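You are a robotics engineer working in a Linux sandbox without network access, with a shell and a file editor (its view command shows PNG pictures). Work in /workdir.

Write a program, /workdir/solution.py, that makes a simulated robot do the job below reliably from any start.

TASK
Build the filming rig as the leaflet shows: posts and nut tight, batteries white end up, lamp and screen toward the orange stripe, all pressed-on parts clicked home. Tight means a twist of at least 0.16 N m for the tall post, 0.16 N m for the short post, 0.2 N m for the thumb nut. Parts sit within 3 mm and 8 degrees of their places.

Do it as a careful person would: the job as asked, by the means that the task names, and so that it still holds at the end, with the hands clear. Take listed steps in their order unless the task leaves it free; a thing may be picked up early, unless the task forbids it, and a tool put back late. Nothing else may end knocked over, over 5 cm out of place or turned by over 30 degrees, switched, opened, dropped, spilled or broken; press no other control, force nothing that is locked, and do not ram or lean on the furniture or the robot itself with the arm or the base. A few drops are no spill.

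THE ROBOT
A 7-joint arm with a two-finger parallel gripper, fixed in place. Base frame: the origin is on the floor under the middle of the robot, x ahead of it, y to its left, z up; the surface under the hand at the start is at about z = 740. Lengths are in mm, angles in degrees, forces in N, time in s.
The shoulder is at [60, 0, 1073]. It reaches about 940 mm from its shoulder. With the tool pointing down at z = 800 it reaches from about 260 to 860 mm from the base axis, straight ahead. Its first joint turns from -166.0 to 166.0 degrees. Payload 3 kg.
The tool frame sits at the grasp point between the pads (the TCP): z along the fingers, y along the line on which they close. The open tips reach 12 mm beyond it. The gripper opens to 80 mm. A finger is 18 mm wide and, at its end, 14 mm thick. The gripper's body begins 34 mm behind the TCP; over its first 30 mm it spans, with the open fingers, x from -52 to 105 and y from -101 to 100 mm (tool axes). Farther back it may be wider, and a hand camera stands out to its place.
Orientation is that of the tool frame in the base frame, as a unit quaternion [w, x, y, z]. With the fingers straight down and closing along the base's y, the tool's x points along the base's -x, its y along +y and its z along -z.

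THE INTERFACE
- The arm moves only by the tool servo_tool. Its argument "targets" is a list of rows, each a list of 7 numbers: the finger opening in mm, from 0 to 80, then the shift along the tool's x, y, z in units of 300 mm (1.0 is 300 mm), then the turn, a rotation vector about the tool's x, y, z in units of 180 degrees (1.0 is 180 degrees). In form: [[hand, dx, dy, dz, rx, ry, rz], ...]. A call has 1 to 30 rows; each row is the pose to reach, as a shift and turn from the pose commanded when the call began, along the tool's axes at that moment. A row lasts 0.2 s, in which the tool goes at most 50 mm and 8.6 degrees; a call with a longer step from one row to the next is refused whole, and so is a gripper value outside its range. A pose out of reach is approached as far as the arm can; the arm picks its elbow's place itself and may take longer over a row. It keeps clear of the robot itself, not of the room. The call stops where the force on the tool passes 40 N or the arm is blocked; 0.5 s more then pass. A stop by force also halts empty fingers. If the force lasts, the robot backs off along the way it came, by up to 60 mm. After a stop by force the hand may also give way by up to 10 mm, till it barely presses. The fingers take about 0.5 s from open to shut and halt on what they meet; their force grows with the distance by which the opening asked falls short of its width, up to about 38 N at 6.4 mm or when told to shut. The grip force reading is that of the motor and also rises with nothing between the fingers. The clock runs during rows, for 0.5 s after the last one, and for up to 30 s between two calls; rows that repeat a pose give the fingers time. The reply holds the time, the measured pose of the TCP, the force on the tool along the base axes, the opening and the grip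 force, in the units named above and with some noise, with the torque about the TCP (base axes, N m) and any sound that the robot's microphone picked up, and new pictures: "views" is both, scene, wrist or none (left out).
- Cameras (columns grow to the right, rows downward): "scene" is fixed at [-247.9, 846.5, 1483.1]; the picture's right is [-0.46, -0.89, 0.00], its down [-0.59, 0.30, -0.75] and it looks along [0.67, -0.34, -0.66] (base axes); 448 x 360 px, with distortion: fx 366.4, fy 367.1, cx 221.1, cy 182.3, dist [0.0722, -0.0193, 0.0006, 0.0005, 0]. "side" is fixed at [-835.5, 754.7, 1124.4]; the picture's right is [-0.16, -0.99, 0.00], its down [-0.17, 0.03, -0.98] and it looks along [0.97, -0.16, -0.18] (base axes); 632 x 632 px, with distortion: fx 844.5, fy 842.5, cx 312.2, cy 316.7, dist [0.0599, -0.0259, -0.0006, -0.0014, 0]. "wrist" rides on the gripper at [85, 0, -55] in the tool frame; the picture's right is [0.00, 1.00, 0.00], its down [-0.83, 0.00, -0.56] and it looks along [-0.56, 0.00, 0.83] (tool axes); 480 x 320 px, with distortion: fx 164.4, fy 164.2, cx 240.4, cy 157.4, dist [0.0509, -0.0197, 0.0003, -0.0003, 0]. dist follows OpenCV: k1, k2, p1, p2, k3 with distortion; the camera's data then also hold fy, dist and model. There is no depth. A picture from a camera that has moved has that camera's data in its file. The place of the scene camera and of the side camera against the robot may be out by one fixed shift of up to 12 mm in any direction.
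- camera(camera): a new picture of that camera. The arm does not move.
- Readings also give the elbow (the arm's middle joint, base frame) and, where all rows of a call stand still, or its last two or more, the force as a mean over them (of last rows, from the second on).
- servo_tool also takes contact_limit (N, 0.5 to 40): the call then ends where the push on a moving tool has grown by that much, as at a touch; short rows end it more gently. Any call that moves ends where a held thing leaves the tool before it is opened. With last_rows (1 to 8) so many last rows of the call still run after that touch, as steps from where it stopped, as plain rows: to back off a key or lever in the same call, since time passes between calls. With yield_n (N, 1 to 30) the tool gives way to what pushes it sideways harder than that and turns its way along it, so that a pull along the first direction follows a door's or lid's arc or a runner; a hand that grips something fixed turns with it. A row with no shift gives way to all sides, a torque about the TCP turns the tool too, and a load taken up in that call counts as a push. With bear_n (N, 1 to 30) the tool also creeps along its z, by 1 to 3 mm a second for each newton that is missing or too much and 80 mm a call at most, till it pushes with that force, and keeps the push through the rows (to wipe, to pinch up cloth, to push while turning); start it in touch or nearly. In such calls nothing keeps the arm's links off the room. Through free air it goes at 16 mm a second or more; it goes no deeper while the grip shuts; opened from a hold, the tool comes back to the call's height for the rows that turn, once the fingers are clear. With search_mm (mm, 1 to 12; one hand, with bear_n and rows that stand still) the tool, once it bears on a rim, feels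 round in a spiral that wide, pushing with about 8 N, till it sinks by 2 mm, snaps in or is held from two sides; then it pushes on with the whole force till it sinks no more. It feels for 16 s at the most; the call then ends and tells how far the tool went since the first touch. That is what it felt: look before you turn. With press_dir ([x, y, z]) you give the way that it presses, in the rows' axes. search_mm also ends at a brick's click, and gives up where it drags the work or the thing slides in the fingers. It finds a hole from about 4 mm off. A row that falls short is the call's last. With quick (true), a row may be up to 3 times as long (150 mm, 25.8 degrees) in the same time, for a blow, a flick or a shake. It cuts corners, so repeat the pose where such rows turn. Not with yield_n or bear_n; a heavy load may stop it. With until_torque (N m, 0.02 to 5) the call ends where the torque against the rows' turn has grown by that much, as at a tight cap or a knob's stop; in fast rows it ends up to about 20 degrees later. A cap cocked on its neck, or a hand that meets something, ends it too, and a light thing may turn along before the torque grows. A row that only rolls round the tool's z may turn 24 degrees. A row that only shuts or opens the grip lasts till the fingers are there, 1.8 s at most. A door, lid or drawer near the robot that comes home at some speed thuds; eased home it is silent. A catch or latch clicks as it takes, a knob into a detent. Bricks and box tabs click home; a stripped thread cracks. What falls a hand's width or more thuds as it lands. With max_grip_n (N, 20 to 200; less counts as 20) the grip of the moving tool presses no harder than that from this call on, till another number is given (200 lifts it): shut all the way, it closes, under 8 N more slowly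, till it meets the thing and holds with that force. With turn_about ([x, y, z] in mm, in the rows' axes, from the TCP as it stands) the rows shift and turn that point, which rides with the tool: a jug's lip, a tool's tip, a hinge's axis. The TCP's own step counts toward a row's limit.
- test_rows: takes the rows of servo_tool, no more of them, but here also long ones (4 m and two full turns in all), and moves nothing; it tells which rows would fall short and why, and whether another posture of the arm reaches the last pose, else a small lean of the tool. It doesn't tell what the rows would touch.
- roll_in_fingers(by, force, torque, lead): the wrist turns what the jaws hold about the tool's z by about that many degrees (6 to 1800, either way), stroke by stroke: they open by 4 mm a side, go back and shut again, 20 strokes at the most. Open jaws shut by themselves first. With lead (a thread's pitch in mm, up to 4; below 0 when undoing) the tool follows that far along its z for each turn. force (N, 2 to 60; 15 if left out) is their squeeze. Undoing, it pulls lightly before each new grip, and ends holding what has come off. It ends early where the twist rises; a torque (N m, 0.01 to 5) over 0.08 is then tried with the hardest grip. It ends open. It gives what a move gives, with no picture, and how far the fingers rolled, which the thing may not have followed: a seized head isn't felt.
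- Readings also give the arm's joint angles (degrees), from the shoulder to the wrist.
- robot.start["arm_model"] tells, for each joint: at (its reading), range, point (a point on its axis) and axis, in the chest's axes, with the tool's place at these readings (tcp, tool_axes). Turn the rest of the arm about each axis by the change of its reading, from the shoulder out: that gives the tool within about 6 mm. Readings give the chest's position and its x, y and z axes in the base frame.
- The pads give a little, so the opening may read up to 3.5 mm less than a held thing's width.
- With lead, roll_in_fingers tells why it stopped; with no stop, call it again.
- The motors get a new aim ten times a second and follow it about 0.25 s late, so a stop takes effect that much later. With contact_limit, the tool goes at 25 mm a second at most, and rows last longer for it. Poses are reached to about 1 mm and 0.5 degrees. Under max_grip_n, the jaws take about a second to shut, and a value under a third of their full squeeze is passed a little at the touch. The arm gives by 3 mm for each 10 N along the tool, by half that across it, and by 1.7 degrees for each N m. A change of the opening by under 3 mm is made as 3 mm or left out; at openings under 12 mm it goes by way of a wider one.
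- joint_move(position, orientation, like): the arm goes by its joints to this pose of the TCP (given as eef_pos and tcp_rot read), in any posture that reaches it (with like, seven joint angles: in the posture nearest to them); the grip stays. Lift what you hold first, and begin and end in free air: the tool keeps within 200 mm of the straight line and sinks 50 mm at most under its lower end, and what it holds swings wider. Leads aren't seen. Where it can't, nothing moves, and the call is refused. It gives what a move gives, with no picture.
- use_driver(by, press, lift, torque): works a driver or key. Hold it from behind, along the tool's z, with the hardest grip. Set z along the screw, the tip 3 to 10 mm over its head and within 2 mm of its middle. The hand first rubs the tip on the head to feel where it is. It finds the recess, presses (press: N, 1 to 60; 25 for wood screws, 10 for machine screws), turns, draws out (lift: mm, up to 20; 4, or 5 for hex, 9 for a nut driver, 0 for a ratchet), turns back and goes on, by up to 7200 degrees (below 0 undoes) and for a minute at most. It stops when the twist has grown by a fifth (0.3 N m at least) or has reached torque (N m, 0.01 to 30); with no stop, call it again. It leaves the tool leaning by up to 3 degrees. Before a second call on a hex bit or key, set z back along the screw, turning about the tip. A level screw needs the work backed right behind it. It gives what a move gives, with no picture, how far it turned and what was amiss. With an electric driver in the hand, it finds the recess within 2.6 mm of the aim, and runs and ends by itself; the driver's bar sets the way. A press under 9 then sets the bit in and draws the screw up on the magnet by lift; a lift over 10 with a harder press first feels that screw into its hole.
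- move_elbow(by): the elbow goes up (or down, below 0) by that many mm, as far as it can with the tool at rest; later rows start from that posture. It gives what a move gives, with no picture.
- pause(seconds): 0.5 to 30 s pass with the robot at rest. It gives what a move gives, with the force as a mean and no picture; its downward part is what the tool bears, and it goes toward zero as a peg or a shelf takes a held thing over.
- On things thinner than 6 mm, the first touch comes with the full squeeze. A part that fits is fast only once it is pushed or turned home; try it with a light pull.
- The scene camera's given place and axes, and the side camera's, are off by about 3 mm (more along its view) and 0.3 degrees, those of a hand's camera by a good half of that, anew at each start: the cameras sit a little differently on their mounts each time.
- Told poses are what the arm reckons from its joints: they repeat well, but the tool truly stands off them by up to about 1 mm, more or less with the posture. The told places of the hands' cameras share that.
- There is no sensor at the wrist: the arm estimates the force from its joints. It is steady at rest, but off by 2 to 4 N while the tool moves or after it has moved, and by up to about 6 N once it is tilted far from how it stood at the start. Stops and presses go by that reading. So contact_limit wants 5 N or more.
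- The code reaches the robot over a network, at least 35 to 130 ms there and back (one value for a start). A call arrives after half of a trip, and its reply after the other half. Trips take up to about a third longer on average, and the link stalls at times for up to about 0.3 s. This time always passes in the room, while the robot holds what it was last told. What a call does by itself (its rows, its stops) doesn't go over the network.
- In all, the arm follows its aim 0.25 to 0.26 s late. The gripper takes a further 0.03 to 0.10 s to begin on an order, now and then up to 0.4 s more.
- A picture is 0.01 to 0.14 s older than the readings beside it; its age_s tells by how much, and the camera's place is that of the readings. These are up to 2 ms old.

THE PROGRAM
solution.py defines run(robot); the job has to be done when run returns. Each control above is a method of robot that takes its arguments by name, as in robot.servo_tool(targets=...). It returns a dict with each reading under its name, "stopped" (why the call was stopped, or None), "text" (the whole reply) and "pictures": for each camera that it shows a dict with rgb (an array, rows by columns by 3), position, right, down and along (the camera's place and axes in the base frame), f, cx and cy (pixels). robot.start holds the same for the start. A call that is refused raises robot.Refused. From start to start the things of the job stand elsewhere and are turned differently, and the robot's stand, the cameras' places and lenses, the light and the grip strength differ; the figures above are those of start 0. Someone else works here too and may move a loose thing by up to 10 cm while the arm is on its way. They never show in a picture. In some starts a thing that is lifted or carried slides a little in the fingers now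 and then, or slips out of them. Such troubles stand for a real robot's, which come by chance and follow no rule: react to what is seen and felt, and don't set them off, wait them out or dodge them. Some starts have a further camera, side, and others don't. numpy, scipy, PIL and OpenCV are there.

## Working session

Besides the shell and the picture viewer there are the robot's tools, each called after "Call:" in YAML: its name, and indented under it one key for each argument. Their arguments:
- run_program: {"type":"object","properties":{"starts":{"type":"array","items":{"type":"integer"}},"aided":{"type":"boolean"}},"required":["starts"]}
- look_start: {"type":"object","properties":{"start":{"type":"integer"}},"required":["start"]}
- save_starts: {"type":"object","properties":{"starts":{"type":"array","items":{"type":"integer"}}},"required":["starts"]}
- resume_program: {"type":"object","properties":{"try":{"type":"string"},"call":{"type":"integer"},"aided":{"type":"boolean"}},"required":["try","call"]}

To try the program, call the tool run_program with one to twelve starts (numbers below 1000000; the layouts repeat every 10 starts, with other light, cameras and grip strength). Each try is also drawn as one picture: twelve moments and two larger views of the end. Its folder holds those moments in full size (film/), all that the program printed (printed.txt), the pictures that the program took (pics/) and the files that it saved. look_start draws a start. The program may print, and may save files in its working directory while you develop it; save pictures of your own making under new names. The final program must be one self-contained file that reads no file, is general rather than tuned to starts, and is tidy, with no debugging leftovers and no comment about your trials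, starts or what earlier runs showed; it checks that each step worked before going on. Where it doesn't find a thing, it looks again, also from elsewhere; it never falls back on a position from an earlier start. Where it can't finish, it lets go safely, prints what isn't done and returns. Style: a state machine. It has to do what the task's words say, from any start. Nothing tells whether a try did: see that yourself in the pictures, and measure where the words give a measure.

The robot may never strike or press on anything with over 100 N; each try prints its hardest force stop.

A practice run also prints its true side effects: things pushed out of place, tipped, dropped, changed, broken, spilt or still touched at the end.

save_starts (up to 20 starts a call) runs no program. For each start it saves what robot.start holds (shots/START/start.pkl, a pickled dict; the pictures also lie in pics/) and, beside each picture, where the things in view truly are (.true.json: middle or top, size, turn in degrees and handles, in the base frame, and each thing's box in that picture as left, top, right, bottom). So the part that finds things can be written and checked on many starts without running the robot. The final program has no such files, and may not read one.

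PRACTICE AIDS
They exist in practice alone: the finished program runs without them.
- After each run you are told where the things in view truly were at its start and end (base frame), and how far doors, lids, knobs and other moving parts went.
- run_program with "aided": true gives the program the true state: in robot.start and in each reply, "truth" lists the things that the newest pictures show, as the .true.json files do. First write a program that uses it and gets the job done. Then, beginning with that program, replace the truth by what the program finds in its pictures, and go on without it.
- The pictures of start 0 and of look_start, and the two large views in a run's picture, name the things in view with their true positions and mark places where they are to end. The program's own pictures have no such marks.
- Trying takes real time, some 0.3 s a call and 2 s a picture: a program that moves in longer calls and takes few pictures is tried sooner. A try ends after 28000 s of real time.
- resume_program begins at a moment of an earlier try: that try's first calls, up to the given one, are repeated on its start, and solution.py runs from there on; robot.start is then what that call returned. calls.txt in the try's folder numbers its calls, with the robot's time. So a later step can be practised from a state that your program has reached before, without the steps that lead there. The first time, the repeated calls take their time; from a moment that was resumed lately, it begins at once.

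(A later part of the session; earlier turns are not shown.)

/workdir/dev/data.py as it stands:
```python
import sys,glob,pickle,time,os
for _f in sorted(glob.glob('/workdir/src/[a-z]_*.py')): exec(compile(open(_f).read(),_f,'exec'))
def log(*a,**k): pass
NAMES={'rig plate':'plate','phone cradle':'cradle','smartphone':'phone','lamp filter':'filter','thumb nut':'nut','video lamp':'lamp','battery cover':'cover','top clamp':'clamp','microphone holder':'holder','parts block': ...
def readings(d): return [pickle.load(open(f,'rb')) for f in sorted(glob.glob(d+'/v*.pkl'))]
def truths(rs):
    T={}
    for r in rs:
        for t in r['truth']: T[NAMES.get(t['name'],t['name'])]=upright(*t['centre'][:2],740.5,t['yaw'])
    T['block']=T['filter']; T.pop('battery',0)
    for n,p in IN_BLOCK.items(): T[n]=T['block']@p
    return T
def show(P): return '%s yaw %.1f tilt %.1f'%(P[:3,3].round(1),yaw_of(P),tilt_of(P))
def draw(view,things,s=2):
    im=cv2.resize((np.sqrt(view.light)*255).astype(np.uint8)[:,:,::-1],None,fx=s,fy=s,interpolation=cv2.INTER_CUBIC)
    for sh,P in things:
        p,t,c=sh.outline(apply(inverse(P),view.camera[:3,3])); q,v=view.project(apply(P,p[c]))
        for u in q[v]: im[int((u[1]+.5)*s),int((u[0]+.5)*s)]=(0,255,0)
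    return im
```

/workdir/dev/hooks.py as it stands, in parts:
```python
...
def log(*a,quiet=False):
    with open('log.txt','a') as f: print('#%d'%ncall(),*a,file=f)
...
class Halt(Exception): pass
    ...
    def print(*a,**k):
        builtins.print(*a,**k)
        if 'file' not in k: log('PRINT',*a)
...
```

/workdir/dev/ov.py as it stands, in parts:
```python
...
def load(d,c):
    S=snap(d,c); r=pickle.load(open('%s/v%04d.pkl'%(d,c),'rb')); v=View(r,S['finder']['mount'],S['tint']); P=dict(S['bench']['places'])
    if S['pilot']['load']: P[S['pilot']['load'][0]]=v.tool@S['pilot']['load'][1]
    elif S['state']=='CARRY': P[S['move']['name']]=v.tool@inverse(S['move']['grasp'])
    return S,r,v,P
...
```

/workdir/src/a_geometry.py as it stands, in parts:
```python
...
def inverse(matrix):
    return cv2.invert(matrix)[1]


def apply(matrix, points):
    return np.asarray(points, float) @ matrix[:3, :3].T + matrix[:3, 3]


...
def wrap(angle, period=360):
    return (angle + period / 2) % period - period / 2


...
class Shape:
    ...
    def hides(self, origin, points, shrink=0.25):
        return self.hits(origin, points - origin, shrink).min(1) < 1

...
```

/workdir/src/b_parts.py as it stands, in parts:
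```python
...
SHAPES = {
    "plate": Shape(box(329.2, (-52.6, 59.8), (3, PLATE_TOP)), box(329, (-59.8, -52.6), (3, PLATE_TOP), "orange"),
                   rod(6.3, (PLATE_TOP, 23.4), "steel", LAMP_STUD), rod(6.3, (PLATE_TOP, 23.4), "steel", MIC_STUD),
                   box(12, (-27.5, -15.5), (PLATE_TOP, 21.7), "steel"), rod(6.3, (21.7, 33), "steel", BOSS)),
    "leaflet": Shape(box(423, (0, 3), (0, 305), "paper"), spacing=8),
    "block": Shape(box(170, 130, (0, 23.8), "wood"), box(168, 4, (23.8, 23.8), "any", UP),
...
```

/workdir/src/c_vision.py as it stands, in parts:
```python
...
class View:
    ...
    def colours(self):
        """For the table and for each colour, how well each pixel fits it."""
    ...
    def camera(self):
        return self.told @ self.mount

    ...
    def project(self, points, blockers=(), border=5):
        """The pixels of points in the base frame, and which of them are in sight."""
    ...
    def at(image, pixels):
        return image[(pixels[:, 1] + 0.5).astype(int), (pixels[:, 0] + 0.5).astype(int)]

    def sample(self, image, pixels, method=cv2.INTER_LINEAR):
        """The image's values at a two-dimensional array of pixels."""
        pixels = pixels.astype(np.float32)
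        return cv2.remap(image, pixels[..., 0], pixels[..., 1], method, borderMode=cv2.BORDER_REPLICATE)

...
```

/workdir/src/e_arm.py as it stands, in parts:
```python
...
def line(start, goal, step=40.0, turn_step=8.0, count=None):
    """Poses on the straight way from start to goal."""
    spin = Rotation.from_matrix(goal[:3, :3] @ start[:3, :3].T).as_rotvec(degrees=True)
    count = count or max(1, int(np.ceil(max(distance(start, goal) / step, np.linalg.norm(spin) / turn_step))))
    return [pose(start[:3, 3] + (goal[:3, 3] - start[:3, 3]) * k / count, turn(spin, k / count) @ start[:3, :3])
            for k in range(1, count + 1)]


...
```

```bash
cd /workdir; for s in 30 33; do echo "--- $s"; grep -v "== PLAN\|wound\|trimmed\|pressed\|HEARD" runs/033_start$s/log.txt | awk '/MOVE.* lamp/{p=1} p' | cut -c1-135; done
```

```text
--- 30
#286 MOVE DRAG lamp (38.3, -32.5, 55) lean 30 {'itself': 3, 'lean': 5, 'way': 15}
#288 refit lamp s0.57 n407 c0.77 d(0.6 1.3 0.0|0.0 0.0 0.5) ERR(0.9 2.5 1.2 y0.7)
#292 gripped 7.8 [-0.  -0.7  0.1] [ 2. -1. -1.]
#293 slid None [ 1. -0. -3.] 7.8
#300 refit lamp s0.74 n630 c0.81 d(-0.9 -2.0 0.0|0.0 -0.0 -0.6) ERR(-0.1 0.1 1.2 y0.1)
#300 MOVE MOUNT lamp (0, 4.3, 56) lean 0 {}
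#302 refit lamp s0.86 n234 c0.84 d(-0.4 -0.1 0.0|-0.0 -0.0 0.1) ERR(-0.5 0.0 1.2 y0.2)
#308 gripped 39.8 [ 0.1 -0.4 -0.4] [-1.  1. -1.]
#309 held lamp s0.86 n136 c0.88 d(0.2 0.4 -0.4|0.1 0.4 0.2) s0 0.86 w39.8 ERR(-0.2 0.2 1.2 y0.3)
#312 held lamp s0.75 n136 c0.88 d(0.2 0.2 -0.2|0.0 0.1 0.1) s0 0.75 w39.8 ERR(-0.4 0.8 0.8 y-0.1)
#312 refit plate s0.81 n85 c0.98 d(-0.1 -0.2 0.0|0.0 0.0 -0.0) ERR(-0.2 0.5 1.6 y0.1)
#317 lowered [-0.   0.2  2. ] [-0. -1. -1.]
#333 refit plate s0.62 n1532 c0.77 d(0.2 0.3 0.0|0.0 0.0 -0.0) ERR(-0.0 0.8 1.6 y0.0)
#333 CHECK lamp s0.75 n892 c0.75 d(0.0 -0.3 1.1|0.0 -0.0 -0.0) ERR(0.1 -0.1 0.9 y-0.0)
#333 MOVE MOUNT holder (0, 0, 32) lean 0 {}
#335 refit holder s0.90 n133 c0.94 d(0.1 0.4 0.0|-0.0 -0.0 -0.0) ERR(1.0 0.4 1.1)
#341 gripped 30.8 [-0.1 -0.6 -0. ] [ 0. -1. -3.]
#342 held holder s0.90 n80 c0.91 d(0.3 0.2 -0.7|-0.1 -0.1 0.0) s0 0.87 w30.8 ERR(1.3 0.9 0.1)
#345 held holder s0.92 n78 c0.96 d(0.4 0.0 -0.2|-0.0 0.1 0.0) s0 0.89 w30.8 ERR(0.1 0.2 0.8)
#345 refit plate s0.60 n703 c0.75 d(-0.2 -0.2 0.0|0.0 -0.0 0.2) ERR(-0.3 0.6 1.6 y0.2)
#351 lowered [ 0.2 -0.2  8.5] [ 1. -0.  4.]
#362 refit plate s0.68 n1435 c0.74 d(0.2 0.1 -0.0|-0.0 -0.0 -0.0) ERR(-0.1 0.6 1.6 y0.2)
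#362 CHECK holder s0.96 n241 c0.99 d(0.0 -0.4 1.2|0.0 -0.0 0.0) ERR(0.7 0.0 1.0)
#362 MOVE DRAG block (0, 0, 49) lean 0 {'way': 5, 'spin': 10}
#364 refit block s0.52 n489 c0.80 d(0.1 0.3 0.0|0.0 -0.0 0.1) ERR(1.1 0.7 0.5 y0.5)
#370 gripped 12.9 [-0.1 -1.1 -0.4] [ 1.  1. -2.]
#371 slid None [ 0.  1. -1.] 12.9
#378 refit block s0.58 n1607 c0.68 d(-0.9 3.5 0.0|-0.0 -0.0 3.1) ERR(1.0 0.9 0.5 y0.1)
#378 MOVE MOUNT left battery (0, 0, 49) lean 0 {'lamp': 4}
#380 refit block s0.63 n598 c0.77 d(0.3 0.3 0.0|-0.0 -0.0 -0.1) ERR(1.3 1.2 0.5 y0.0)
#386 gripped 12.9 [-0.5 -0.8  0.2] [ 0. -1.  0.]
#387 held left battery s0.48 n52 c0.51 d(0.2 0.2 -0.3|-0.1 2.4 0.0) s0 0.39 w12.9 ERR(1.6 0.8 0.1 t1/0)
#390 held left battery s0.88 n51 c0.75 d(-0.0 0.2 -0.2|-0.1 -0.8 -0.0) s0 0.82 w12.9 ERR(0.4 1.0 1.1 t2/0)
#390 refit plate s0.66 n993 c0.77 d(0.1 0.3 0.0|-0.0 0.0 -0.4) ERR(0.0 1.0 1.6 y-0.2)
#390 refit lamp s0.78 n418 c0.77 d(0.1 0.1 0.0|-0.0 0.0 0.2) ERR(0.5 0.6 -0.1 y0.0)
#392 lowered [-0.2  0.   2.4] [-1.  0. -0.]
#399 refit plate s0.66 n1377 c0.78 d(0.0 -0.4 0.0|0.0 0.0 0.2) ERR(0.1 0.6 1.6 y0.1)
#399 CHECK left battery s0.91 n67 c0.56 d(-0.5 -0.4 1.0|-0.0 -0.0 0.0) ERR(0.5 0.1 0.8)
#399 MOVE MOUNT right battery (0, 0, 49) lean 0 {'lamp': 4}
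#401 refit block s0.61 n578 c0.80 d(0.2 0.1 0.0|0.0 0.0 0.2) ERR(1.5 1.2 0.5 y0.2)
#407 gripped 12.9 [-0.3  0.4 -0.6] [-0.  1. -1.]
#408 held right battery s0.44 n52 c0.48 d(-0.8 -0.2 0.1|0.1 1.6 -0.0) s0 0.42 w12.9 ERR(1.5 0.5 0.1 t1/0)
#411 held right battery s0.93 n50 c0.58 d(0.0 0.0 0.2|0.0 -0.5 0.0) s0 0.93 w12.9 ERR(-0.2 1.5 0.7 t1/0)
#411 refit plate s0.63 n818 c0.71 d(-0.7 0.1 0.0|0.0 -0.0 -0.1) ERR(-0.6 0.6 1.6 y-0.1)
#411 refit lamp s0.72 n422 c0.67 d(-0.1 0.2 0.0|-0.0 -0.0 0.0) ERR(-0.4 0.2 -0.1 y0.1)
#416 lowered [-0.2  0.3  2.5] [ 0.  0. -1.]
#423 refit plate s0.61 n1628 c0.78 d(0.5 -0.1 0.0|0.0 0.0 0.1) ERR(-0.1 0.5 1.6 y0.1)
#423 CHECK right battery s0.92 n70 c0.55 d(0.2 -0.4 1.2|0.0 -0.0 -0.0) ERR(0.0 -0.1 0.9)
#423 MOVE MOUNT filter (0, 0, 84) lean 0 {'itself': 4, 'lamp': 3}
#425 refit block s0.58 n718 c0.75 d(-0.3 -0.4 0.0|-0.0 -0.0 -0.1) ERR(1.1 0.9 0.5 y0.1)
#431 gripped 25.4 [-0.3  0.1 -0.4] [ 0.  2. -1.]
#432 held filter s0.57 n112 c0.88 d(-1.0 -0.0 0.4|0.0 -0.2 0.0) s0 0.58 w25.4 ERR(0.0 -0.0 0.6 y0.1)
#435 held filter s0.73 n114 c0.98 d(-3.4 -0.0 1.5|-0.0 4.7 0.1) s0 0.90 w25.4 ERR(0.3 -0.2 0.9 y0.4)
#435 refit plate s0.68 n920 c0.81 d(0.7 0.0 0.0|-0.0 -0.0 0.0) ERR(0.6 0.5 1.6 y0.1)
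#435 refit lamp s0.65 n290 c0.78 d(0.1 0.1 0.0|0.0 -0.0 -0.4) ERR(0.8 0.1 -0.1 y-0.2)
#441 lowered [-0.1 -0.2 69.6] [ 0.  2. -1.]
#442 searched [-1.4 -3.1 61.7] [-1.  1.  5.] stopped in row 5: it sank and bears again, or is held from two sides; 
#444 searched [-2.5 -1.4 61.2] [-0. -1.  6.] 
#445 PRINT filter, insert: the filter did not go in
#445 == RECOVER filter real 614s sim 1195
#445 PRINT halted
--- 33
#269 MOVE DRAG lamp (-38.3, -32.5, 55) lean 30 {'itself': 3, 'lean': 5, 'way': 17}
#271 refit lamp s0.70 n402 c0.62 d(0.2 0.1 0.0|-0.0 0.0 0.5) ERR(0.7 1.1 1.4 y0.6)
#277 gripped 7.5 [0.1 0.3 0.7] [1. 2. 0.]
#278 slid None [-0.  1.  0.] 7.5
#285 refit lamp s0.77 n862 c0.81 d(-0.3 -0.1 0.0|-0.0 0.0 -0.9) ERR(-0.2 0.6 1.4 y-0.1)
#285 MOVE MOUNT lamp (0, 4.3, 56) lean 0 {}
#287 refit lamp s0.89 n234 c0.86 d(0.1 -0.1 -0.0|-0.0 -0.0 -0.2) ERR(-0.0 0.5 1.4 y-0.3)
#293 gripped 39.8 [0.  0.1 0.1] [1. 1. 1.]
#294 held lamp s0.86 n133 c0.91 d(0.0 -0.8 0.1|-0.1 0.5 -0.0) s0 0.86 w39.8 ERR(-1.1 -0.5 0.4 y-0.3)
#297 held lamp s0.79 n133 c0.88 d(0.2 -0.7 0.0|-0.1 0.6 -0.0) s0 0.79 w39.8 ERR(-0.7 0.8 1.0 y0.5 t1/0)
#297 refit plate s0.90 n69 c0.99 d(-0.3 -0.0 0.0|0.0 0.0 -0.1) ERR(-0.1 0.7 1.8 y0.0)
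#302 lowered [-0.5 -0.8  2.7] [-0.  2.  0.]
#317 refit plate s0.63 n1719 c0.84 d(0.1 0.4 0.0|0.0 0.0 0.2) ERR(0.0 0.1 1.8 y0.2)
#317 CHECK lamp s0.73 n864 c0.83 d(0.1 -0.2 1.3|0.0 -0.0 0.2) ERR(-0.2 0.5 1.4 y0.4)
#317 MOVE MOUNT holder (0, 0, 32) lean 0 {}
#319 refit holder s0.87 n133 c0.74 d(0.1 0.3 0.0|-0.0 -0.0 0.0) ERR(0.5 1.2 1.3)
#322 gripped 30.9 [ 0.6 -0.3  0.3] [-1.  1. -0.]
#323 held holder s0.84 n87 c0.89 d(0.5 0.2 -0.7|-0.1 -0.3 -0.0) s0 0.76 w30.9 ERR(0.7 1.0 0.3)
#326 held holder s0.85 n83 c0.97 d(0.5 0.1 -0.2|-0.1 -0.1 -0.0) s0 0.78 w30.9 ERR(0.8 0.9 0.6)
#326 refit plate s0.57 n641 c0.75 d(0.2 -0.4 -0.0|-0.0 -0.0 -0.0) ERR(0.3 -0.4 1.8 y0.2)
#331 lowered [0.1 0.2 8.5] [0. 0. 6.]
#342 refit plate s0.63 n1435 c0.77 d(-0.3 0.1 -0.0|-0.0 -0.0 0.1) ERR(-0.0 -0.3 1.8 y0.2)
#342 CHECK holder s0.94 n241 c0.99 d(-0.2 0.2 1.0|-0.0 -0.0 0.0) ERR(0.7 0.6 1.0 t1/0)
#342 MOVE DRAG block (0, 0, 84) lean 15 {'itself': 3, 'lean': 2, 'way': 20}
#344 refit block s0.60 n863 c0.78 d(-0.7 0.8 0.0|-0.0 0.0 0.0) ERR(-0.1 1.3 0.7 y0.0)
#350 gripped 25.5 [-0.4  0.2 -0. ] [ 1. -0. -0.]
#351 slid None [1. 3. 2.] 25.5
#358 refit block s0.25 n1767 c0.41 d(0.2 0.8 -0.0|0.0 -0.0 -0.2) ERR(22.1 -28.0 0.7 y-0.2)
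#364 search block 0.04:0.03 0.02 0.00 0.01 0.00 0.01 ERR(28.9 -3.3 0.7 y90.0)
#396 search block 0.05:0.05 0.03 0.02 0.04 0.00 0.00 
#396 PRINT left battery, plan: not found: block
#396 == RECOVER left battery real 585s sim 1141
#396 PRINT halted
```

```bash
cd /workdir; for s in 31; do echo "--- $s"; grep -v "== PLAN\|wound\|trimmed\|pressed\|HEARD\|refit plate\|search " runs/033_start$s/log.txt | awk '/MOVE.* lamp/{p=1} p' | cut -c1-125; done; tail -12 runs/033_start32/log.txt; grep -h "wound\|SLID\|bare" runs/033*/log.txt | tr '\n' ';' | cut -c1-2500
```

```text
--- 31
#280 MOVE DRAG lamp (-38.3, -32.5, 55) lean 54 {'itself': 5, 'reach': 4, 'lean': 9, 'way': 17}
#283 bare lamp 0.75 ERR(67.4 -25.4 0.7 y2.9)
#283 refit lamp s0.05 n442 c0.15 d(4.3 -3.0 0.0|0.0 -0.0 2.2) ERR(71.7 -28.3 0.7 y5.1)
#287 refit lamp s0.14 n913 c0.28 d(2.9 5.0 -0.0|-0.0 -0.0 2.2) ERR(59.2 -20.4 0.7 y7.1)
#293 MOVE DRAG lamp (38.3, -32.5, 55) lean 30 {'itself': 3, 'lean': 5, 'way': 17}
#295 refit lamp s0.72 n406 c0.74 d(-0.0 0.5 -0.0|-0.0 -0.0 -0.4) ERR(-0.7 -0.2 0.7 y-0.4)
#301 gripped 7.6 [-0.2 -0.4  0.1] [-0. -0. -0.]
#302 slid None [-1.  1. -0.] 7.6
#309 refit lamp s0.80 n663 c0.79 d(-1.6 -1.4 0.0|-0.0 -0.0 0.9) ERR(-1.4 -0.1 0.7 y-0.5)
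#309 MOVE MOUNT lamp (0, 4.3, 56) lean 0 {'reach': 2}
#311 refit lamp s0.87 n235 c0.84 d(-0.1 -0.2 0.0|-0.0 -0.0 0.0) ERR(-1.5 -0.3 0.7 y-0.4)
#317 gripped 39.9 [-0.1 -0.4 -0.6] [ 0. -1. -0.]
#318 held lamp s0.82 n149 c0.86 d(-0.1 0.3 -0.1|0.0 0.2 0.1) s0 0.83 w39.9 ERR(-1.2 -0.1 0.7 y-0.5)
#321 held lamp s0.81 n145 c0.84 d(-0.0 0.3 -0.4|-0.1 0.2 0.2) s0 0.81 w39.9 ERR(-0.6 -0.0 0.0 y-0.0)
#326 lowered [-0.3  0.6  1.8] [-1.  0. -2.]
#341 CHECK lamp s0.80 n622 c0.81 d(0.3 -0.1 0.9|0.0 -0.0 -0.2) ERR(-1.3 -0.7 0.3 y-0.1)
#341 MOVE MOUNT holder (0, 0, 32) lean 0 {}
#343 refit holder s0.88 n133 c0.91 d(-0.1 0.5 -0.0|-0.0 -0.0 -0.0) ERR(-0.8 0.0 0.7)
#348 gripped 31.4 [ 0.1 -0.4  0. ] [-1. -0. -3.]
#349 held holder s0.89 n84 c0.95 d(-0.2 0.1 -0.3|-0.1 0.1 -0.0) s0 0.90 w31.4 ERR(-0.6 -0.3 -0.3)
#352 held holder s0.91 n84 c0.98 d(-0.2 -0.1 -0.3|-0.0 0.3 0.0) s0 0.92 w31.4 ERR(-0.7 -0.7 0.6)
#356 lowered [ 0.  -0.4  8.5] [-1.  3.  5.]
#366 CHECK holder s0.98 n242 c1.00 d(0.1 -0.1 0.8|-0.0 -0.0 0.0) ERR(-0.9 -0.0 0.2)
#366 MOVE PARK windscreen (0, 0, 29) lean 0 {}
#368 refit windscreen s0.45 n145 c0.97 d(-0.5 0.9 0.0|-0.0 -0.0 -0.0) ERR(-1.4 -0.3 -0.1)
#374 gripped 29.0 [ 0.2  0.3 -0.1] [-2. -1. -1.]
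#375 held windscreen s0.17 n67 c0.95 d(-0.9 0.0 0.1|-0.0 -0.4 -0.0) s0 0.15 w29.0 ERR(-1.5 0.0 -0.1)
#378 held windscreen s0.14 n58 c0.87 d(-0.8 0.0 0.4|-0.0 -0.7 -0.0) s0 0.12 w24.1 ERR(-0.6 0.4 -0.6 t1/0)
#382 MOVE DRAG block (0, 0, 49) lean 8 {'way': 10}
#384 refit block s0.72 n653 c0.85 d(-0.2 1.5 0.0|-0.0 0.0 0.2) ERR(-0.2 0.4 0.0 y0.4)
#390 gripped 12.9 [ 0.5  0.3 -0.1] [-0.  1. -0.]
#391 slid None [-0.  1. -0.] 12.9
#398 refit block s0.60 n1764 c0.66 d(0.6 0.7 0.0|-0.0 0.0 0.7) ERR(-0.3 0.6 0.0 y-0.2)
#398 MOVE MOUNT left battery (0, 0, 49) lean 0 {'lamp': 4, 'reach': 4}
#400 refit block s0.66 n495 c0.83 d(0.6 0.2 0.0|-0.0 -0.0 0.0) ERR(0.2 0.8 0.0 y-0.2)
#406 gripped 12.9 [-0.6 -0.1 -0.4] [-1. -1. -2.]
#407 held left battery s0.46 n48 c0.44 d(-0.3 -0.1 -0.3|0.0 1.6 -0.0) s0 0.43 w12.9 ERR(-0.3 -0.4 -0.4 t1/0)
#410 held left battery s0.87 n53 c0.71 d(-0.1 0.1 0.2|-0.1 -0.9 0.0) s0 0.89 w12.9 ERR(-0.6 -0.5 0.7 t1/0)
#410 refit lamp s0.83 n413 c0.76 d(0.1 0.1 0.0|-0.0 0.0 0.4) ERR(-1.2 -0.6 -0.6 y0.0)
#415 lowered [0.4 0.1 2.4] [-1.  0. -0.]
#422 CHECK left battery s0.92 n72 c0.57 d(-0.1 -0.2 0.7|0.0 -0.0 -0.0) ERR(-0.6 -0.3 0.1)
#422 MOVE MOUNT right battery (0, 0, 49) lean 0 {'lamp': 4}
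#424 refit block s0.68 n584 c0.86 d(-0.6 -0.0 0.0|-0.0 -0.0 0.2) ERR(-0.4 0.8 0.0 y-0.0)
#430 gripped 12.9 [-0.7  0.1  0. ] [-1.  0.  0.]
#431 held right battery s0.47 n51 c0.54 d(-0.5 -0.2 0.4|0.1 1.4 -0.0) s0 0.43 w12.9 ERR(-0.4 0.4 -0.4 t1/0)
#434 held right battery s0.94 n53 c0.70 d(-0.2 -0.2 0.4|0.2 -0.4 -0.0) s0 0.94 w12.9 ERR(-1.3 0.6 0.0 t1/0)
#434 refit lamp s0.76 n420 c0.68 d(-0.0 0.1 0.0|-0.0 -0.0 0.1) ERR(-1.4 -0.3 -0.6 y0.2)
#439 lowered [-0.2  0.6  2.7] [-1.  1. -0.]
#446 CHECK right battery s0.97 n65 c0.57 d(0.3 0.2 0.4|-0.0 -0.0 0.0) ERR(-0.7 -0.2 -0.3)
#446 MOVE MOUNT filter (0, 0, 84) lean 0 {'itself': 4, 'lamp': 3}
#448 refit block s0.69 n703 c0.75 d(0.1 -0.4 0.0|-0.0 0.0 -0.0) ERR(-0.3 0.4 0.0 y-0.0)
#452 gripped 25.4 [ 0.1 -0.3 -0.6] [-2. -0.  1.]
#453 held filter s0.57 n108 c0.88 d(-1.3 0.1 0.3|-0.1 -0.0 0.0) s0 0.57 w25.4 ERR(-1.3 -0.8 0.1 y-0.2)
#456 held filter s0.85 n109 c1.00 d(-0.7 0.0 3.2|0.0 -0.3 -0.0) s0 0.65 w25.4 ERR(-1.7 -0.2 2.5 y0.6)
#456 refit lamp s0.67 n293 c0.81 d(0.1 0.1 0.0|0.0 -0.0 -0.2) ERR(-1.2 -0.5 -0.6 y0.2)
#459 lowered [0.4 0.1 3.5] [-2. -2.  0.]
#465 CHECK filter s0.50 n187 c0.87 d(0.2 0.3 0.3|-0.0 -0.0 -0.1) ERR(-0.9 0.0 0.2 y0.1)
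#465 MOVE MOUNT cover (0, 0, 17.5) lean 0 {'reach': 3}
#467 refit cover s0.70 n129 c0.63 d(0.4 1.0 -0.0|-0.0 0.0 0.0) ERR(-0.7 0.7 0.0 y-0.3)
#473 gripped 59.4 [-0.   0.4  0.1] [ 0.  0. -1.]
#474 held cover s0.66 n80 c0.55 d(1.3 0.0 -1.7|-0.1 1.9 0.0) s0 0.60 w59.4 ERR(-0.0 -0.0 -1.0 y-0.4)
#477 held cover s0.84 n82 c0.30 d(0.7 -0.0 0.6|0.1 -7.2 -0.0) s0 0.67 w59.4 ERR(-0.5 0.0 -0.1 y0.2)
#477 refit lamp s0.61 n367 c0.72 d(0.1 0.2 0.0|0.0 0.0 -0.5) ERR(-1.0 -0.5 -0.6 y-0.3)
#482 lowered [0.1 0.4 1.7] [-1.  1.  1.]
#495 CHECK cover s0.73 n274 c0.60 d(0.0 0.1 0.9|-0.0 -0.0 -0.1) ERR(-1.1 -0.6 -0.1 y-0.4)
#495 MOVE MOUNT phone (-37, 0, 59) lean 0 {'lamp': 3}
#497 refit block s0.64 n367 c0.53 d(-0.0 -0.1 0.0|-0.0 0.0 0.3) ERR(-0.4 0.2 0.0 y0.3)
#503 gripped 8.2 [ 0.1 -0.1  0. ] [0. 0. 1.]
#504 held phone s0.76 n44 c0.68 d(-0.1 0.5 0.2|0.1 -0.1 0.3) s0 0.40 w8.2 ERR(-0.7 0.7 0.4 y0.5)
#507 held phone s0.89 n44 c0.72 d(-0.1 0.5 0.9|0.1 -0.2 0.2) s0 0.43 w8.2 ERR(-1.1 0.2 0.8 y-0.3)
#507 refit cradle s0.56 n152 c0.66 d(-0.3 0.0 -0.0|0.0 -0.0 0.5) ERR(-1.5 -0.8 -0.0 y0.3)
#512 lowered [ 0.1 -0.  -0. ] [ 0. -0.  0.]
#519 CHECK phone s0.61 n502 c0.90 d(-0.1 -0.7 -1.5|0.0 -0.0 -0.3) ERR(-0.6 -0.1 -0.9 y0.2)
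#519 MOVE MOUNT microphone (0, 0, 86) lean 0 {'itself': 2}
#521 refit block s0.78 n522 c0.54 d(-0.1 0.2 0.0|-0.0 0.0 -0.3) ERR(-0.5 0.4 0.0 y-0.0)
#527 gripped 15.5 [ 0.1 -0.6  0.5] [-1. -2. -2.]
#528 held microphone s0.43 n102 c0.91 d(2.3 0.0 -2.9|-0.0 0.2 -0.0) s0 0.30 w15.5 ERR(-1.4 -0.2 -0.8)
#531 held microphone s0.54 n108 c0.86 d(-1.1 0.2 0.3|-0.2 5.1 0.0) s0 0.65 w15.5 ERR(-1.3 -0.6 -0.5)
#536 lowered [-0.3  0.4  0.4] [-2. -0.  2.]
#543 CHECK microphone s0.54 n285 c0.67 d(-0.2 0.2 2.1|0.0 -0.0 -0.0) ERR(-0.8 -0.9 1.1)
#543 MOVE MOUNT windscreen (0, 0, 29) lean 0 {}
#545 refit windscreen s0.50 n145 c0.98 d(-0.3 0.6 0.0|-0.0 0.0 -0.0) ERR(-0.6 0.5 -0.1)
#549 gripped 29.0 [ 0.3 -0.1 -0.7] [-2. -0. -0.]
#550 held windscreen s0.18 n64 c0.96 d(-0.5 0.0 0.6|-0.0 -0.8 -0.0) s0 0.17 w29.0 ERR(-0.6 0.4 -0.1)
#553 held windscreen s0.39 n92 c0.98 d(-0.1 -0.1 0.5|0.0 0.0 0.0) s0 0.41 w36.6 ERR(-0.3 0.5 0.4)
#556 lowered [0.3 0.6 2.4] [-1.  1.  2.]
#567 CHECK windscreen s0.43 n272 c0.88 d(-0.2 0.4 0.4|0.0 -0.0 0.0) ERR(-0.5 0.1 -0.0)
#567 MOVE MOUNT clamp (0, 0, 17) lean 0 {}
#569 refit clamp s0.83 n127 c0.67 d(-0.3 0.5 0.0|-0.0 -0.0 -0.1) ERR(-1.5 -0.0 0.2 y0.4)
#575 gripped 27.7 [-0.6  0.  -0.8] [-3.  1.  0.]
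#576 held clamp s0.65 n78 c0.69 d(0.2 0.5 -0.3|-0.1 0.9 0.1) s0 0.64 w27.7 ERR(-0.6 -0.0 0.2 y0.7)
#579 held clamp s0.76 n79 c0.73 d(-0.0 0.4 -0.3|-0.0 1.0 0.1) s0 0.78 w27.7 ERR(-0.7 -0.6 -0.1 y0.4)
#579 refit cradle s0.62 n216 c0.53 d(-0.1 0.2 0.0|-0.0 -0.0 0.0) ERR(-1.5 -0.5 -0.0 y0.4)
#583 lowered [0.1 0.3 2.1] [-0.  1. -0.]
#597 CHECK clamp s0.84 n319 c0.79 d(-0.1 0.1 -0.6|-0.0 -0.0 -0.7) ERR(-0.7 -0.4 0.1 y-0.2)
#597 MOVE PUSH block (-20, -82, 19) lean 0 {}
#599 refit block s0.90 n277 c0.79 d(0.8 0.5 0.0|0.0 -0.0 0.0) ERR(0.3 0.9 0.0 y0.0)
#605 slid None [-2. -0. -2.] 62.7
#612 refit block s0.85 n785 c0.22 d(-7.6 -4.3 0.0|-0.0 0.0 -0.1) ERR(-1.3 0.4 0.0 y0.1)
#618 == FINISH block real 743s sim 1494
#619 PRINT The rig is built.
#362 == PLAN lamp real 570s sim 1128
#362 MOVE PARK cover (0, 0, 17.5) lean 22 {'table': 6, 'lean': 7}
#364 refit cover s0.64 n123 c0.32 d(0.2 1.3 0.0|-0.0 0.0 -0.2) ERR(0.2 3.3 0.6 y-0.5)
#368 refit cover s0.68 n270 c0.48 d(0.1 0.2 0.0|-0.0 0.0 0.1) ERR(0.1 2.1 0.6 y-0.3)
#368 == PLAN lamp real 575s sim 1140
#368 MOVE PARK cover (0, 0, 17.5) lean 22 {'table': 6, 'lean': 7}
#370 refit cover s0.65 n123 c0.32 d(0.0 0.8 0.0|-0.0 0.0 -0.5) ERR(0.1 2.9 0.6 y-0.7)
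#374 refit cover s0.67 n271 c0.48 d(-0.2 -0.4 0.0|-0.0 0.0 0.0) ERR(-0.1 1.7 0.6 y-0.2)
#374 == PLAN lamp real 581s sim 1151
#374 PRINT lamp, plan: no way to go on was found
#374 == RECOVER lamp real 584s sim 1151
#374 PRINT halted
#87 wound 1050 0.22 12.0 True;#89 wound 1082 0.36 1.0 True;#91 wound 1082 0.36 2.0 True;#93 wound 1082 0.25 2.0 True;#131 wound 1050 0.22 11.0 True;#133 wound 1081 0.36 1.0 True;#135 wound 1081 0.36 1.0 True;#137 wound 1081 0.25 2.0 True;#274 wound 2166 0.22 2.0 True;#276 wound 2188 0.36 50.0 False;#278 wound 2188 0.36 1.0 True;#280 wound 2188 0.25 1.0 True;#67 SLID tall post ERR(-1.2 -2.9 0.6 t0/3);#101 wound 1050 0.22 12.0 True;#103 wound 1082 0.36 2.0 True;#105 wound 1082 0.36 2.0 True;#107 wound 1082 0.25 2.0 True;#147 wound 1050 0.22 11.0 True;#149 wound 1081 0.36 2.0 True;#151 wound 1081 0.36 2.0 True;#153 wound 1081 0.25 1.0 True;#267 wound 2178 0.22 2.0 True;#269 wound 2200 0.36 11.0 True;#271 wound 2200 0.36 50.0 False;#273 wound 2200 0.25 1.0 True;#283 bare lamp 0.75 ERR(67.4 -25.4 0.7 y2.9);#116 wound 1050 0.22 12.0 True;#118 wound 1082 0.36 12.0 True;#120 wound 1082 0.36 1.0 True;#122 wound 1082 0.25 1.0 True;#163 wound 1050 0.22 12.0 True;#165 wound 1082 0.36 2.0 True;#167 wound 1082 0.36 1.0 True;#169 wound 1082 0.25 2.0 True;#290 wound 2160 0.22 22.0 True;#292 wound 2202 0.36 50.0 False;#294 wound 2202 0.36 50.0 False;#296 wound 2202 0.25 1.0 True;#54 SLID tall post ERR(-0.4 0.3 1.4 t0/3);#79 wound 1050 0.22 11.0 True;#81 wound 1081 0.36 1.0 True;#83 wound 1081 0.36 13.0 True;#85 wound 1081 0.25 1.0 True;#126 wound 1050 0.22 11.0 True;#128 wound 1081 0.36 2.0 True;#130 wound 1081 0.36 1.0 True;#132 wound 1081 0.25 1.0 True;#257 wound 2166 0.22 2.0 True;#259 wound 2188 0.36 38.0 True;#261 wound 2188 0.36 50.0 False;#263 wound 2188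 0.25 19.0 True;
```

```bash
cd /workdir; export OMP_NUM_THREADS=1; python3 dev/ov.py 033_start30 435:filter 435:lamp
```

```text
(no output)
```

View /workdir/pics/a.png

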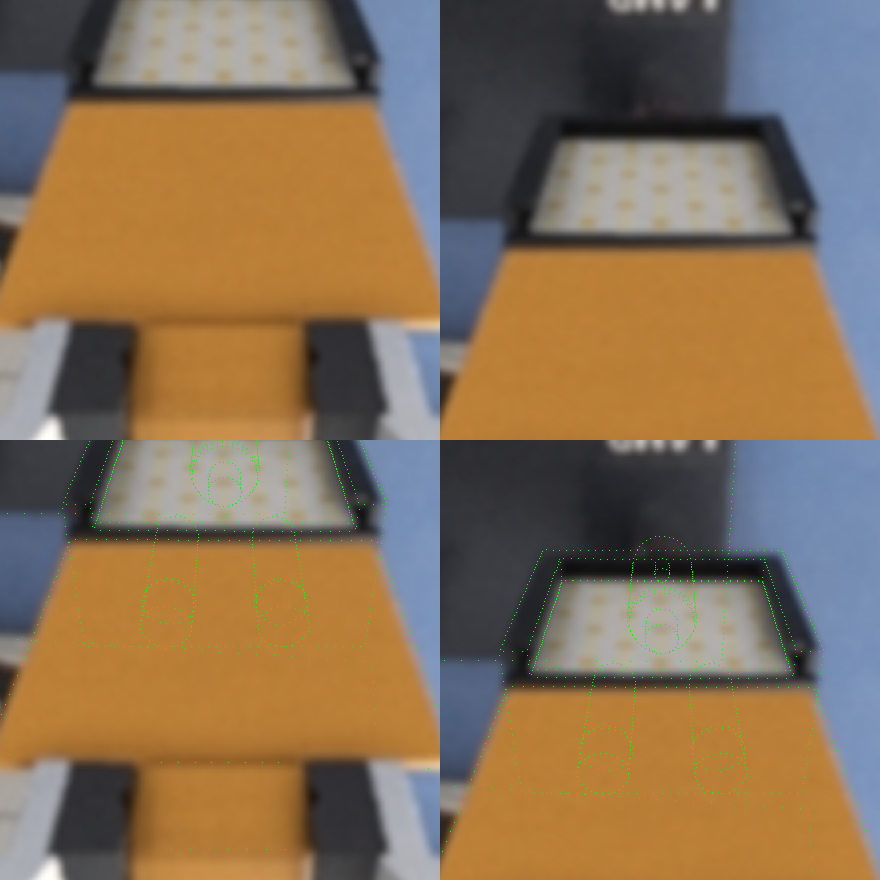

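```bash
cd /workdir; export OMP_NUM_THREADS=1; cat > dev/rect.py <<'E'
# rectified view of a plane of a part: rect(run, call, name, plane z, xr, yr)
__name__='x'; exec(open('/workdir/dev/ov.py').read())
def rect(v,P,z,xr,yr,s=10,gamma=0.6):
    xs,ys=np.meshgrid(np.arange(xr[0],xr[1],1/s),np.arange(yr[1],yr[0],-1/s))
    px=v.project(apply(P,np.c_[xs.ravel(),ys.ravel(),np.full(xs.size,z)]))[0].reshape(*xs.shape,2)
    im=(np.clip(np.sqrt(np.abs(v.sample(v.light,px,cv2.INTER_CUBIC)))*1.6,0,1)**gamma*255).astype(np.uint8)[:,:,::-1].copy()
    for x in range(int(np.ceil(xr[0]/5)*5),xr[1],5): cv2.line(im,(int((x-xr[0])*s),0),(int((x-xr[0])*s),8),(0,255,255),1); x%10 or cv2.putText(im,str(x),(int((x-xr[0])*s)-8,20),0,.35,(0,255,255),1)
    for y in range(int(np.ceil(yr[0]/5)*5),yr[1],5): cv2.line(im,(0,int((yr[1]-y)*s)),(8,int((yr[1]-y)*s)),(0,255,255),1); cv2.putText(im,str(y),(10,int((yr[1]-y)*s)+4),0,.35,(0,255,255),1)
    return im
E
cat > /tmp/v.py <<'E'
exec(open('/workdir/dev/rect.py').read())
ims=[]
for d,cs in (('033_start30',(302,390,399)),('033_start31',(311,410,422))):
    for c in cs:
        S,r,v,P=load('runs/'+d,c); ims.append(rect(v,P['lamp'],75.2,(-48,48),(-30,-5),11))
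cv2.imwrite('pics/a.png',np.vstack(ims[:4]))
E
python3 /tmp/v.py
```

```text
(no output)
```

View /workdir/pics/a.png

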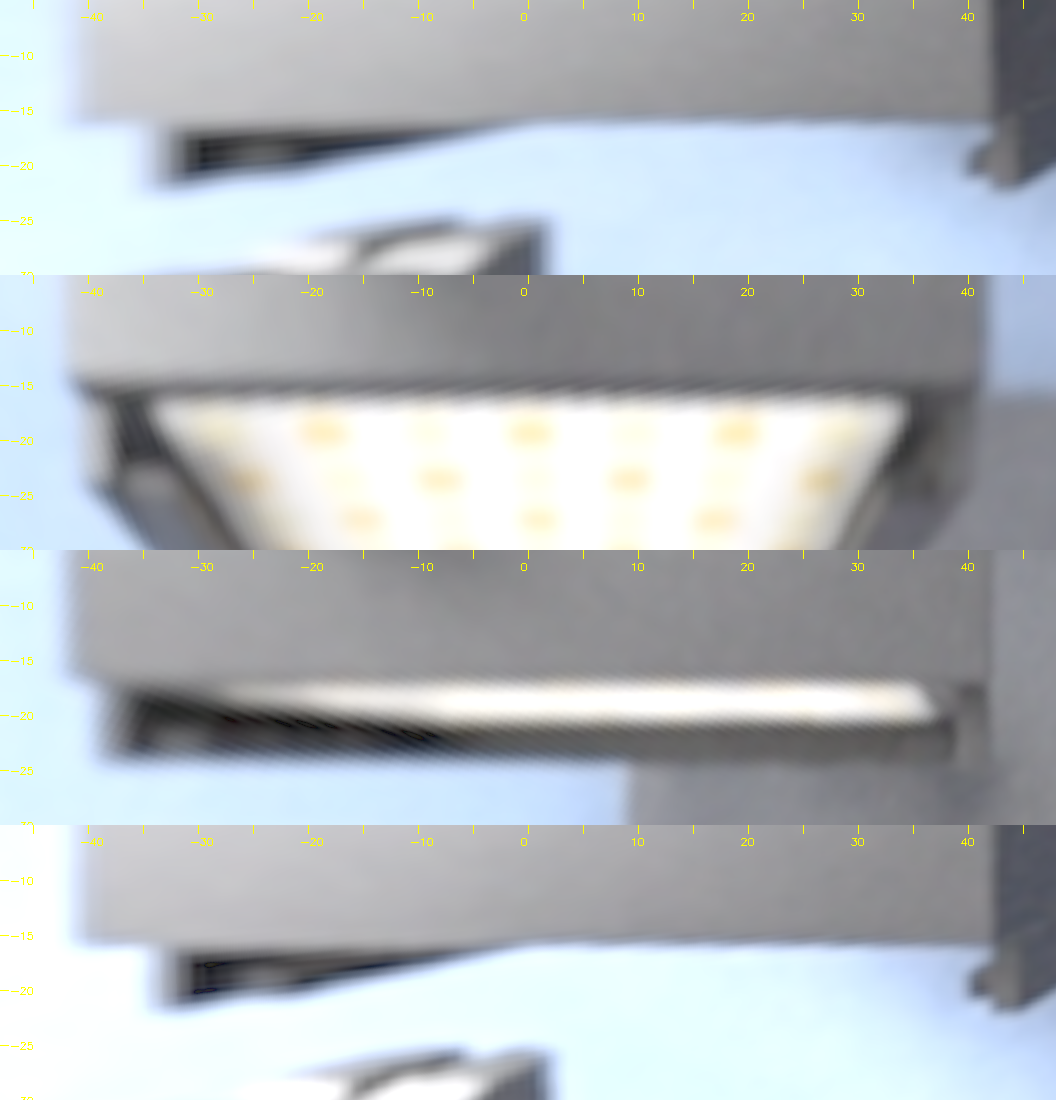

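```bash
cd /workdir; export OMP_NUM_THREADS=1; grep -n "held tall" runs/033_start31/log.txt; python3 - <<'E'
exec(open('/workdir/dev/rect.py').read())
ims=[]
for c,n in ((477,'cover'),(531,'microphone'),(67,'tall post'),(553,'windscreen')):
    S,r,v,P=load('runs/033_start31',c); s=4
    a=draw(v,[],s); b=draw(v,[(SHAPES[n],P[n])],s); w=(75 if n=='cover' else 32)
    y0=105; ims.append(np.vstack([i[y0*s:(y0+125)*s,(240-w)*s:(240+w)*s] for i in (a,b)]))
cv2.imwrite('pics/a.png',(255*(np.hstack(ims)/255)**.75).astype(np.uint8))
E
```

```text
25:#67 held tall post s0.65 n98 c0.99 d(3.6 0.4 -1.5|0.0 2.6 -0.0) s0 0.48 w25.7 ERR(-0.8 1.3 -0.5)
27:#70 held tall post s0.66 n100 c0.97 d(0.8 0.3 0.2|-0.0 1.2 -0.0) s0 0.66 w25.7 ERR(-0.1 1.3 0.3)
```

View /workdir/pics/a.png

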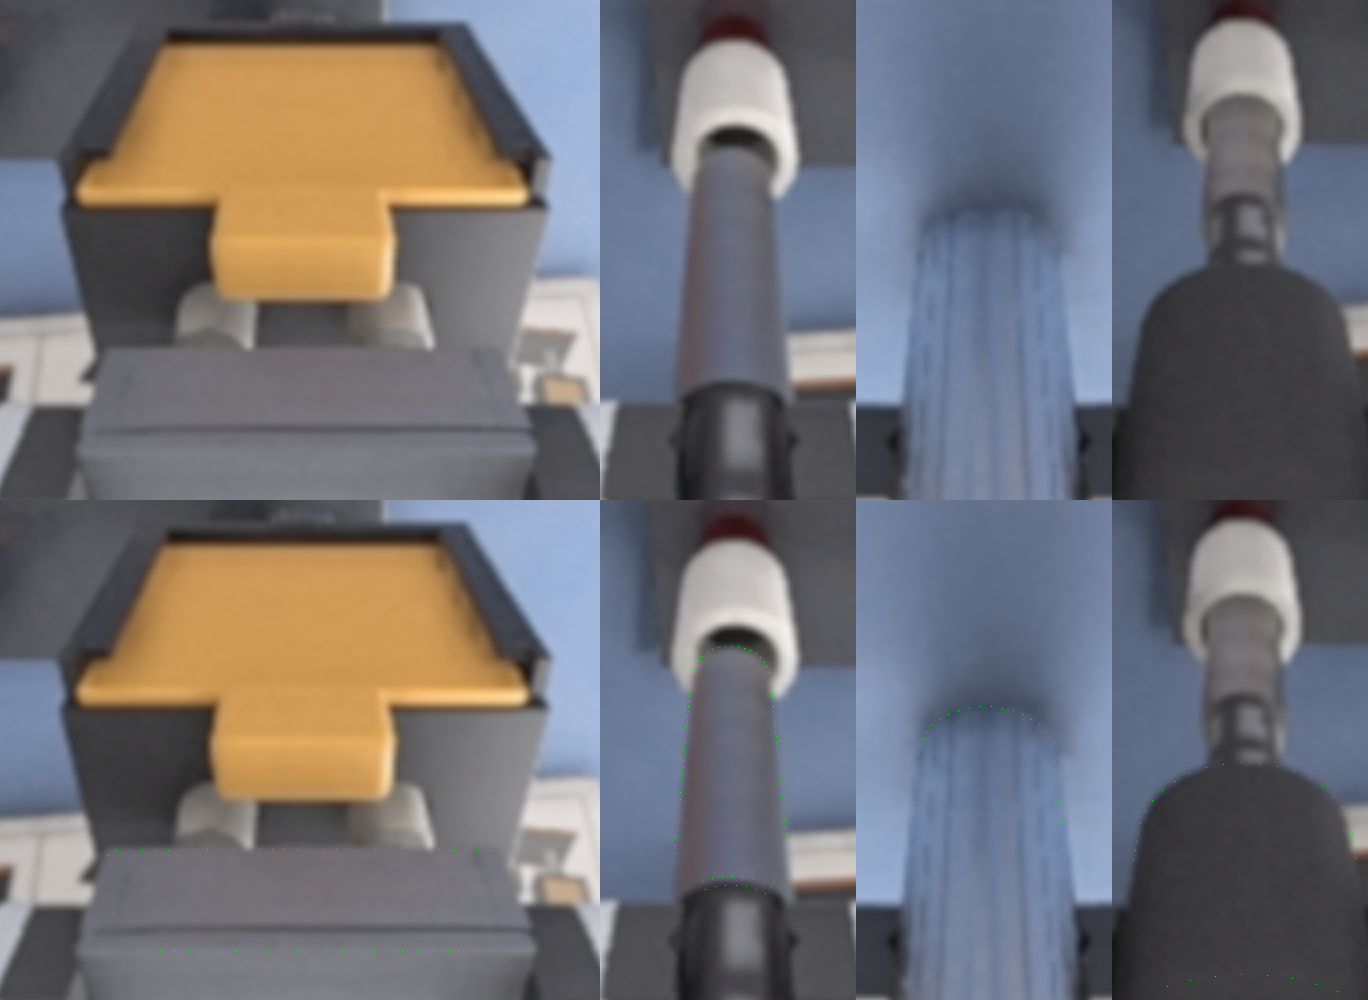

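```bash
cd /workdir; export OMP_NUM_THREADS=1; cat > dev/col2.py <<'E'
exec(open('/workdir/dev/rect.py').read())
import re
want=sys.argv[1].split(',')
for d in sys.argv[2:]:
    for line in open('runs/%s/log.txt'%d):
        m=re.match(r'#(\d+) refit (.*?) s(\S+) n\d+ c(\S+)',line)
        if not m or m[2] not in want or float(m[3])<.4: continue
        S,r,v,P=load('runs/'+d,int(m[1])); n=m[2]; sh=SHAPES[n]
        if n not in P: continue
        hsv=cv2.cvtColor(np.sqrt(v.light),cv2.COLOR_RGB2HSV); tv=np.median(hsv[...,2][v.colours['table']>.5])
        pts,cols=sh.faces; px,vis=v.project(apply(P[n],pts),[(SHAPES[k],p) for k,p in P.items() if k!=n]); vis[vis]=~sh.hides(apply(inverse(P[n]),v.camera[:3,3]),pts[vis],.05)
        k=vis&(cols==cols[0]); a=v.at(hsv,px[k])/(1,1,tv); a[:,0]=wrap(a[:,0]-120)+120
        if k.sum(): print(d[-2:],m[1],n,'c'+m[4],'tint %.0f %.2f'%v.tint,'h',np.percentile(a[:,0],(15,50,85)).round(),'s',np.percentile(a[:,1],(15,50,85)).round(2),'v',np.percentile(a[:,2],(15,50,85)).round(2))
E
python3 dev/col2.py cover,nut 033_start31 033_start32 030_start7 | head -14;  python3 dev/col2.py block 033_start31 033_start30 032_start7 | head -24
```

```text
31 185 nut c0.80 tint 219 0.36 h [41. 51. 65.] s [0.16 0.52 0.71] v [0.34 0.45 1.3 ]
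31 467 cover c0.63 tint 219 0.36 h [225. 228. 230.] s [0.06 0.08 0.16] v [0.37 0.94 1.08]
32 199 nut c0.75 tint 219 0.36 h [41. 47. 56.] s [0.22 0.52 0.72] v [0.33 0.52 1.36]
32 304 cover c0.31 tint 219 0.36 h [ 29. 225. 232.] s [0.01 0.05 0.18] v [0.38 1.12 1.52]
32 308 cover c0.49 tint 219 0.36 h [223. 225. 228.] s [0.07 0.14 0.18] v [0.31 0.73 0.92]
32 310 cover c0.32 tint 219 0.36 h [ 21. 225. 231.] s [0.01 0.05 0.18] v [0.38 1.06 1.51]
32 314 cover c0.49 tint 219 0.36 h [222. 225. 228.] s [0.07 0.14 0.17] v [0.32 0.74 0.92]
32 316 cover c0.32 tint 219 0.36 h [ 24. 225. 230.] s [0.01 0.05 0.18] v [0.37 1.09 1.52]
32 320 cover c0.49 tint 219 0.36 h [223. 226. 228.] s [0.07 0.13 0.17] v [0.32 0.73 0.92]
32 322 cover c0.31 tint 219 0.36 h [ 30. 226. 231.] s [0.01 0.05 0.18] v [0.38 1.08 1.51]
32 326 cover c0.48 tint 219 0.36 h [223. 226. 228.] s [0.07 0.13 0.17] v [0.33 0.73 0.93]
32 328 cover c0.32 tint 219 0.36 h [ 66. 226. 230.] s [0.01 0.06 0.18] v [0.36 1.08 1.51]
32 332 cover c0.49 tint 219 0.36 h [222. 225. 228.] s [0.07 0.13 0.18] v [0.32 0.73 0.92]
32 334 cover c0.32 tint 219 0.36 h [223. 226. 234.] s [0.01 0.05 0.18] v [0.38 1.08 1.5 ]
31 384 block c0.85 tint 219 0.36 h [12. 21. 23.] s [0.33 0.49 0.57] v [0.46 0.56 0.69]
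31 398 block c0.66 tint 219 0.36 h [18. 28. 32.] s [0.48 0.71 0.79] v [0.49 0.85 1.3 ]
31 400 block c0.83 tint 219 0.36 h [-5. 20. 22.] s [0.17 0.45 0.55] v [0.46 0.53 0.68]
31 424 block c0.86 tint 219 0.36 h [ 9. 21. 22.] s [0.3  0.5  0.55] v [0.48 0.58 0.76]
31 448 block c0.75 tint 219 0.36 h [ 7. 20. 21.] s [0.28 0.47 0.53] v [0.65 0.77 0.94]
31 497 block c0.53 tint 219 0.36 h [18. 19. 21.] s [0.32 0.39 0.45] v [0.63 0.93 1.07]
31 521 block c0.54 tint 219 0.36 h [16. 20. 21.] s [0.38 0.44 0.5 ] v [0.55 0.83 0.99]
31 599 block c0.79 tint 219 0.36 h [18. 20. 21.] s [0.42 0.46 0.49] v [0.44 0.73 0.87]
31 612 block c0.22 tint 219 0.36 h [ 16.  19. 221.] s [0.2  0.35 0.43] v [0.75 1.23 1.58]
30 364 block c0.80 tint 218 0.38 h [ 1. 20. 23.] s [0.17 0.49 0.57] v [0.51 0.58 0.71]
30 378 block c0.68 tint 218 0.38 h [ 20.  31. 220.] s [0.12 0.49 0.73] v [0.55 0.71 1.27]
30 380 block c0.77 tint 218 0.38 h [-2. 20. 23.] s [0.15 0.36 0.55] v [0.37 0.49 0.63]
30 401 block c0.80 tint 218 0.38 h [ 6. 21. 22.] s [0.22 0.51 0.56] v [0.41 0.54 0.77]
30 425 block c0.75 tint 218 0.38 h [ 8. 20. 22.] s [0.25 0.45 0.55] v [0.59 0.72 1.03]
t7 459 block c0.56 tint 219 0.38 h [17. 19. 21.] s [0.26 0.36 0.42] v [0.66 0.86 1.05]
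t7 479 block c0.51 tint 219 0.38 h [19. 21. 23.] s [0.24 0.44 0.48] v [0.56 0.8  0.98]
```

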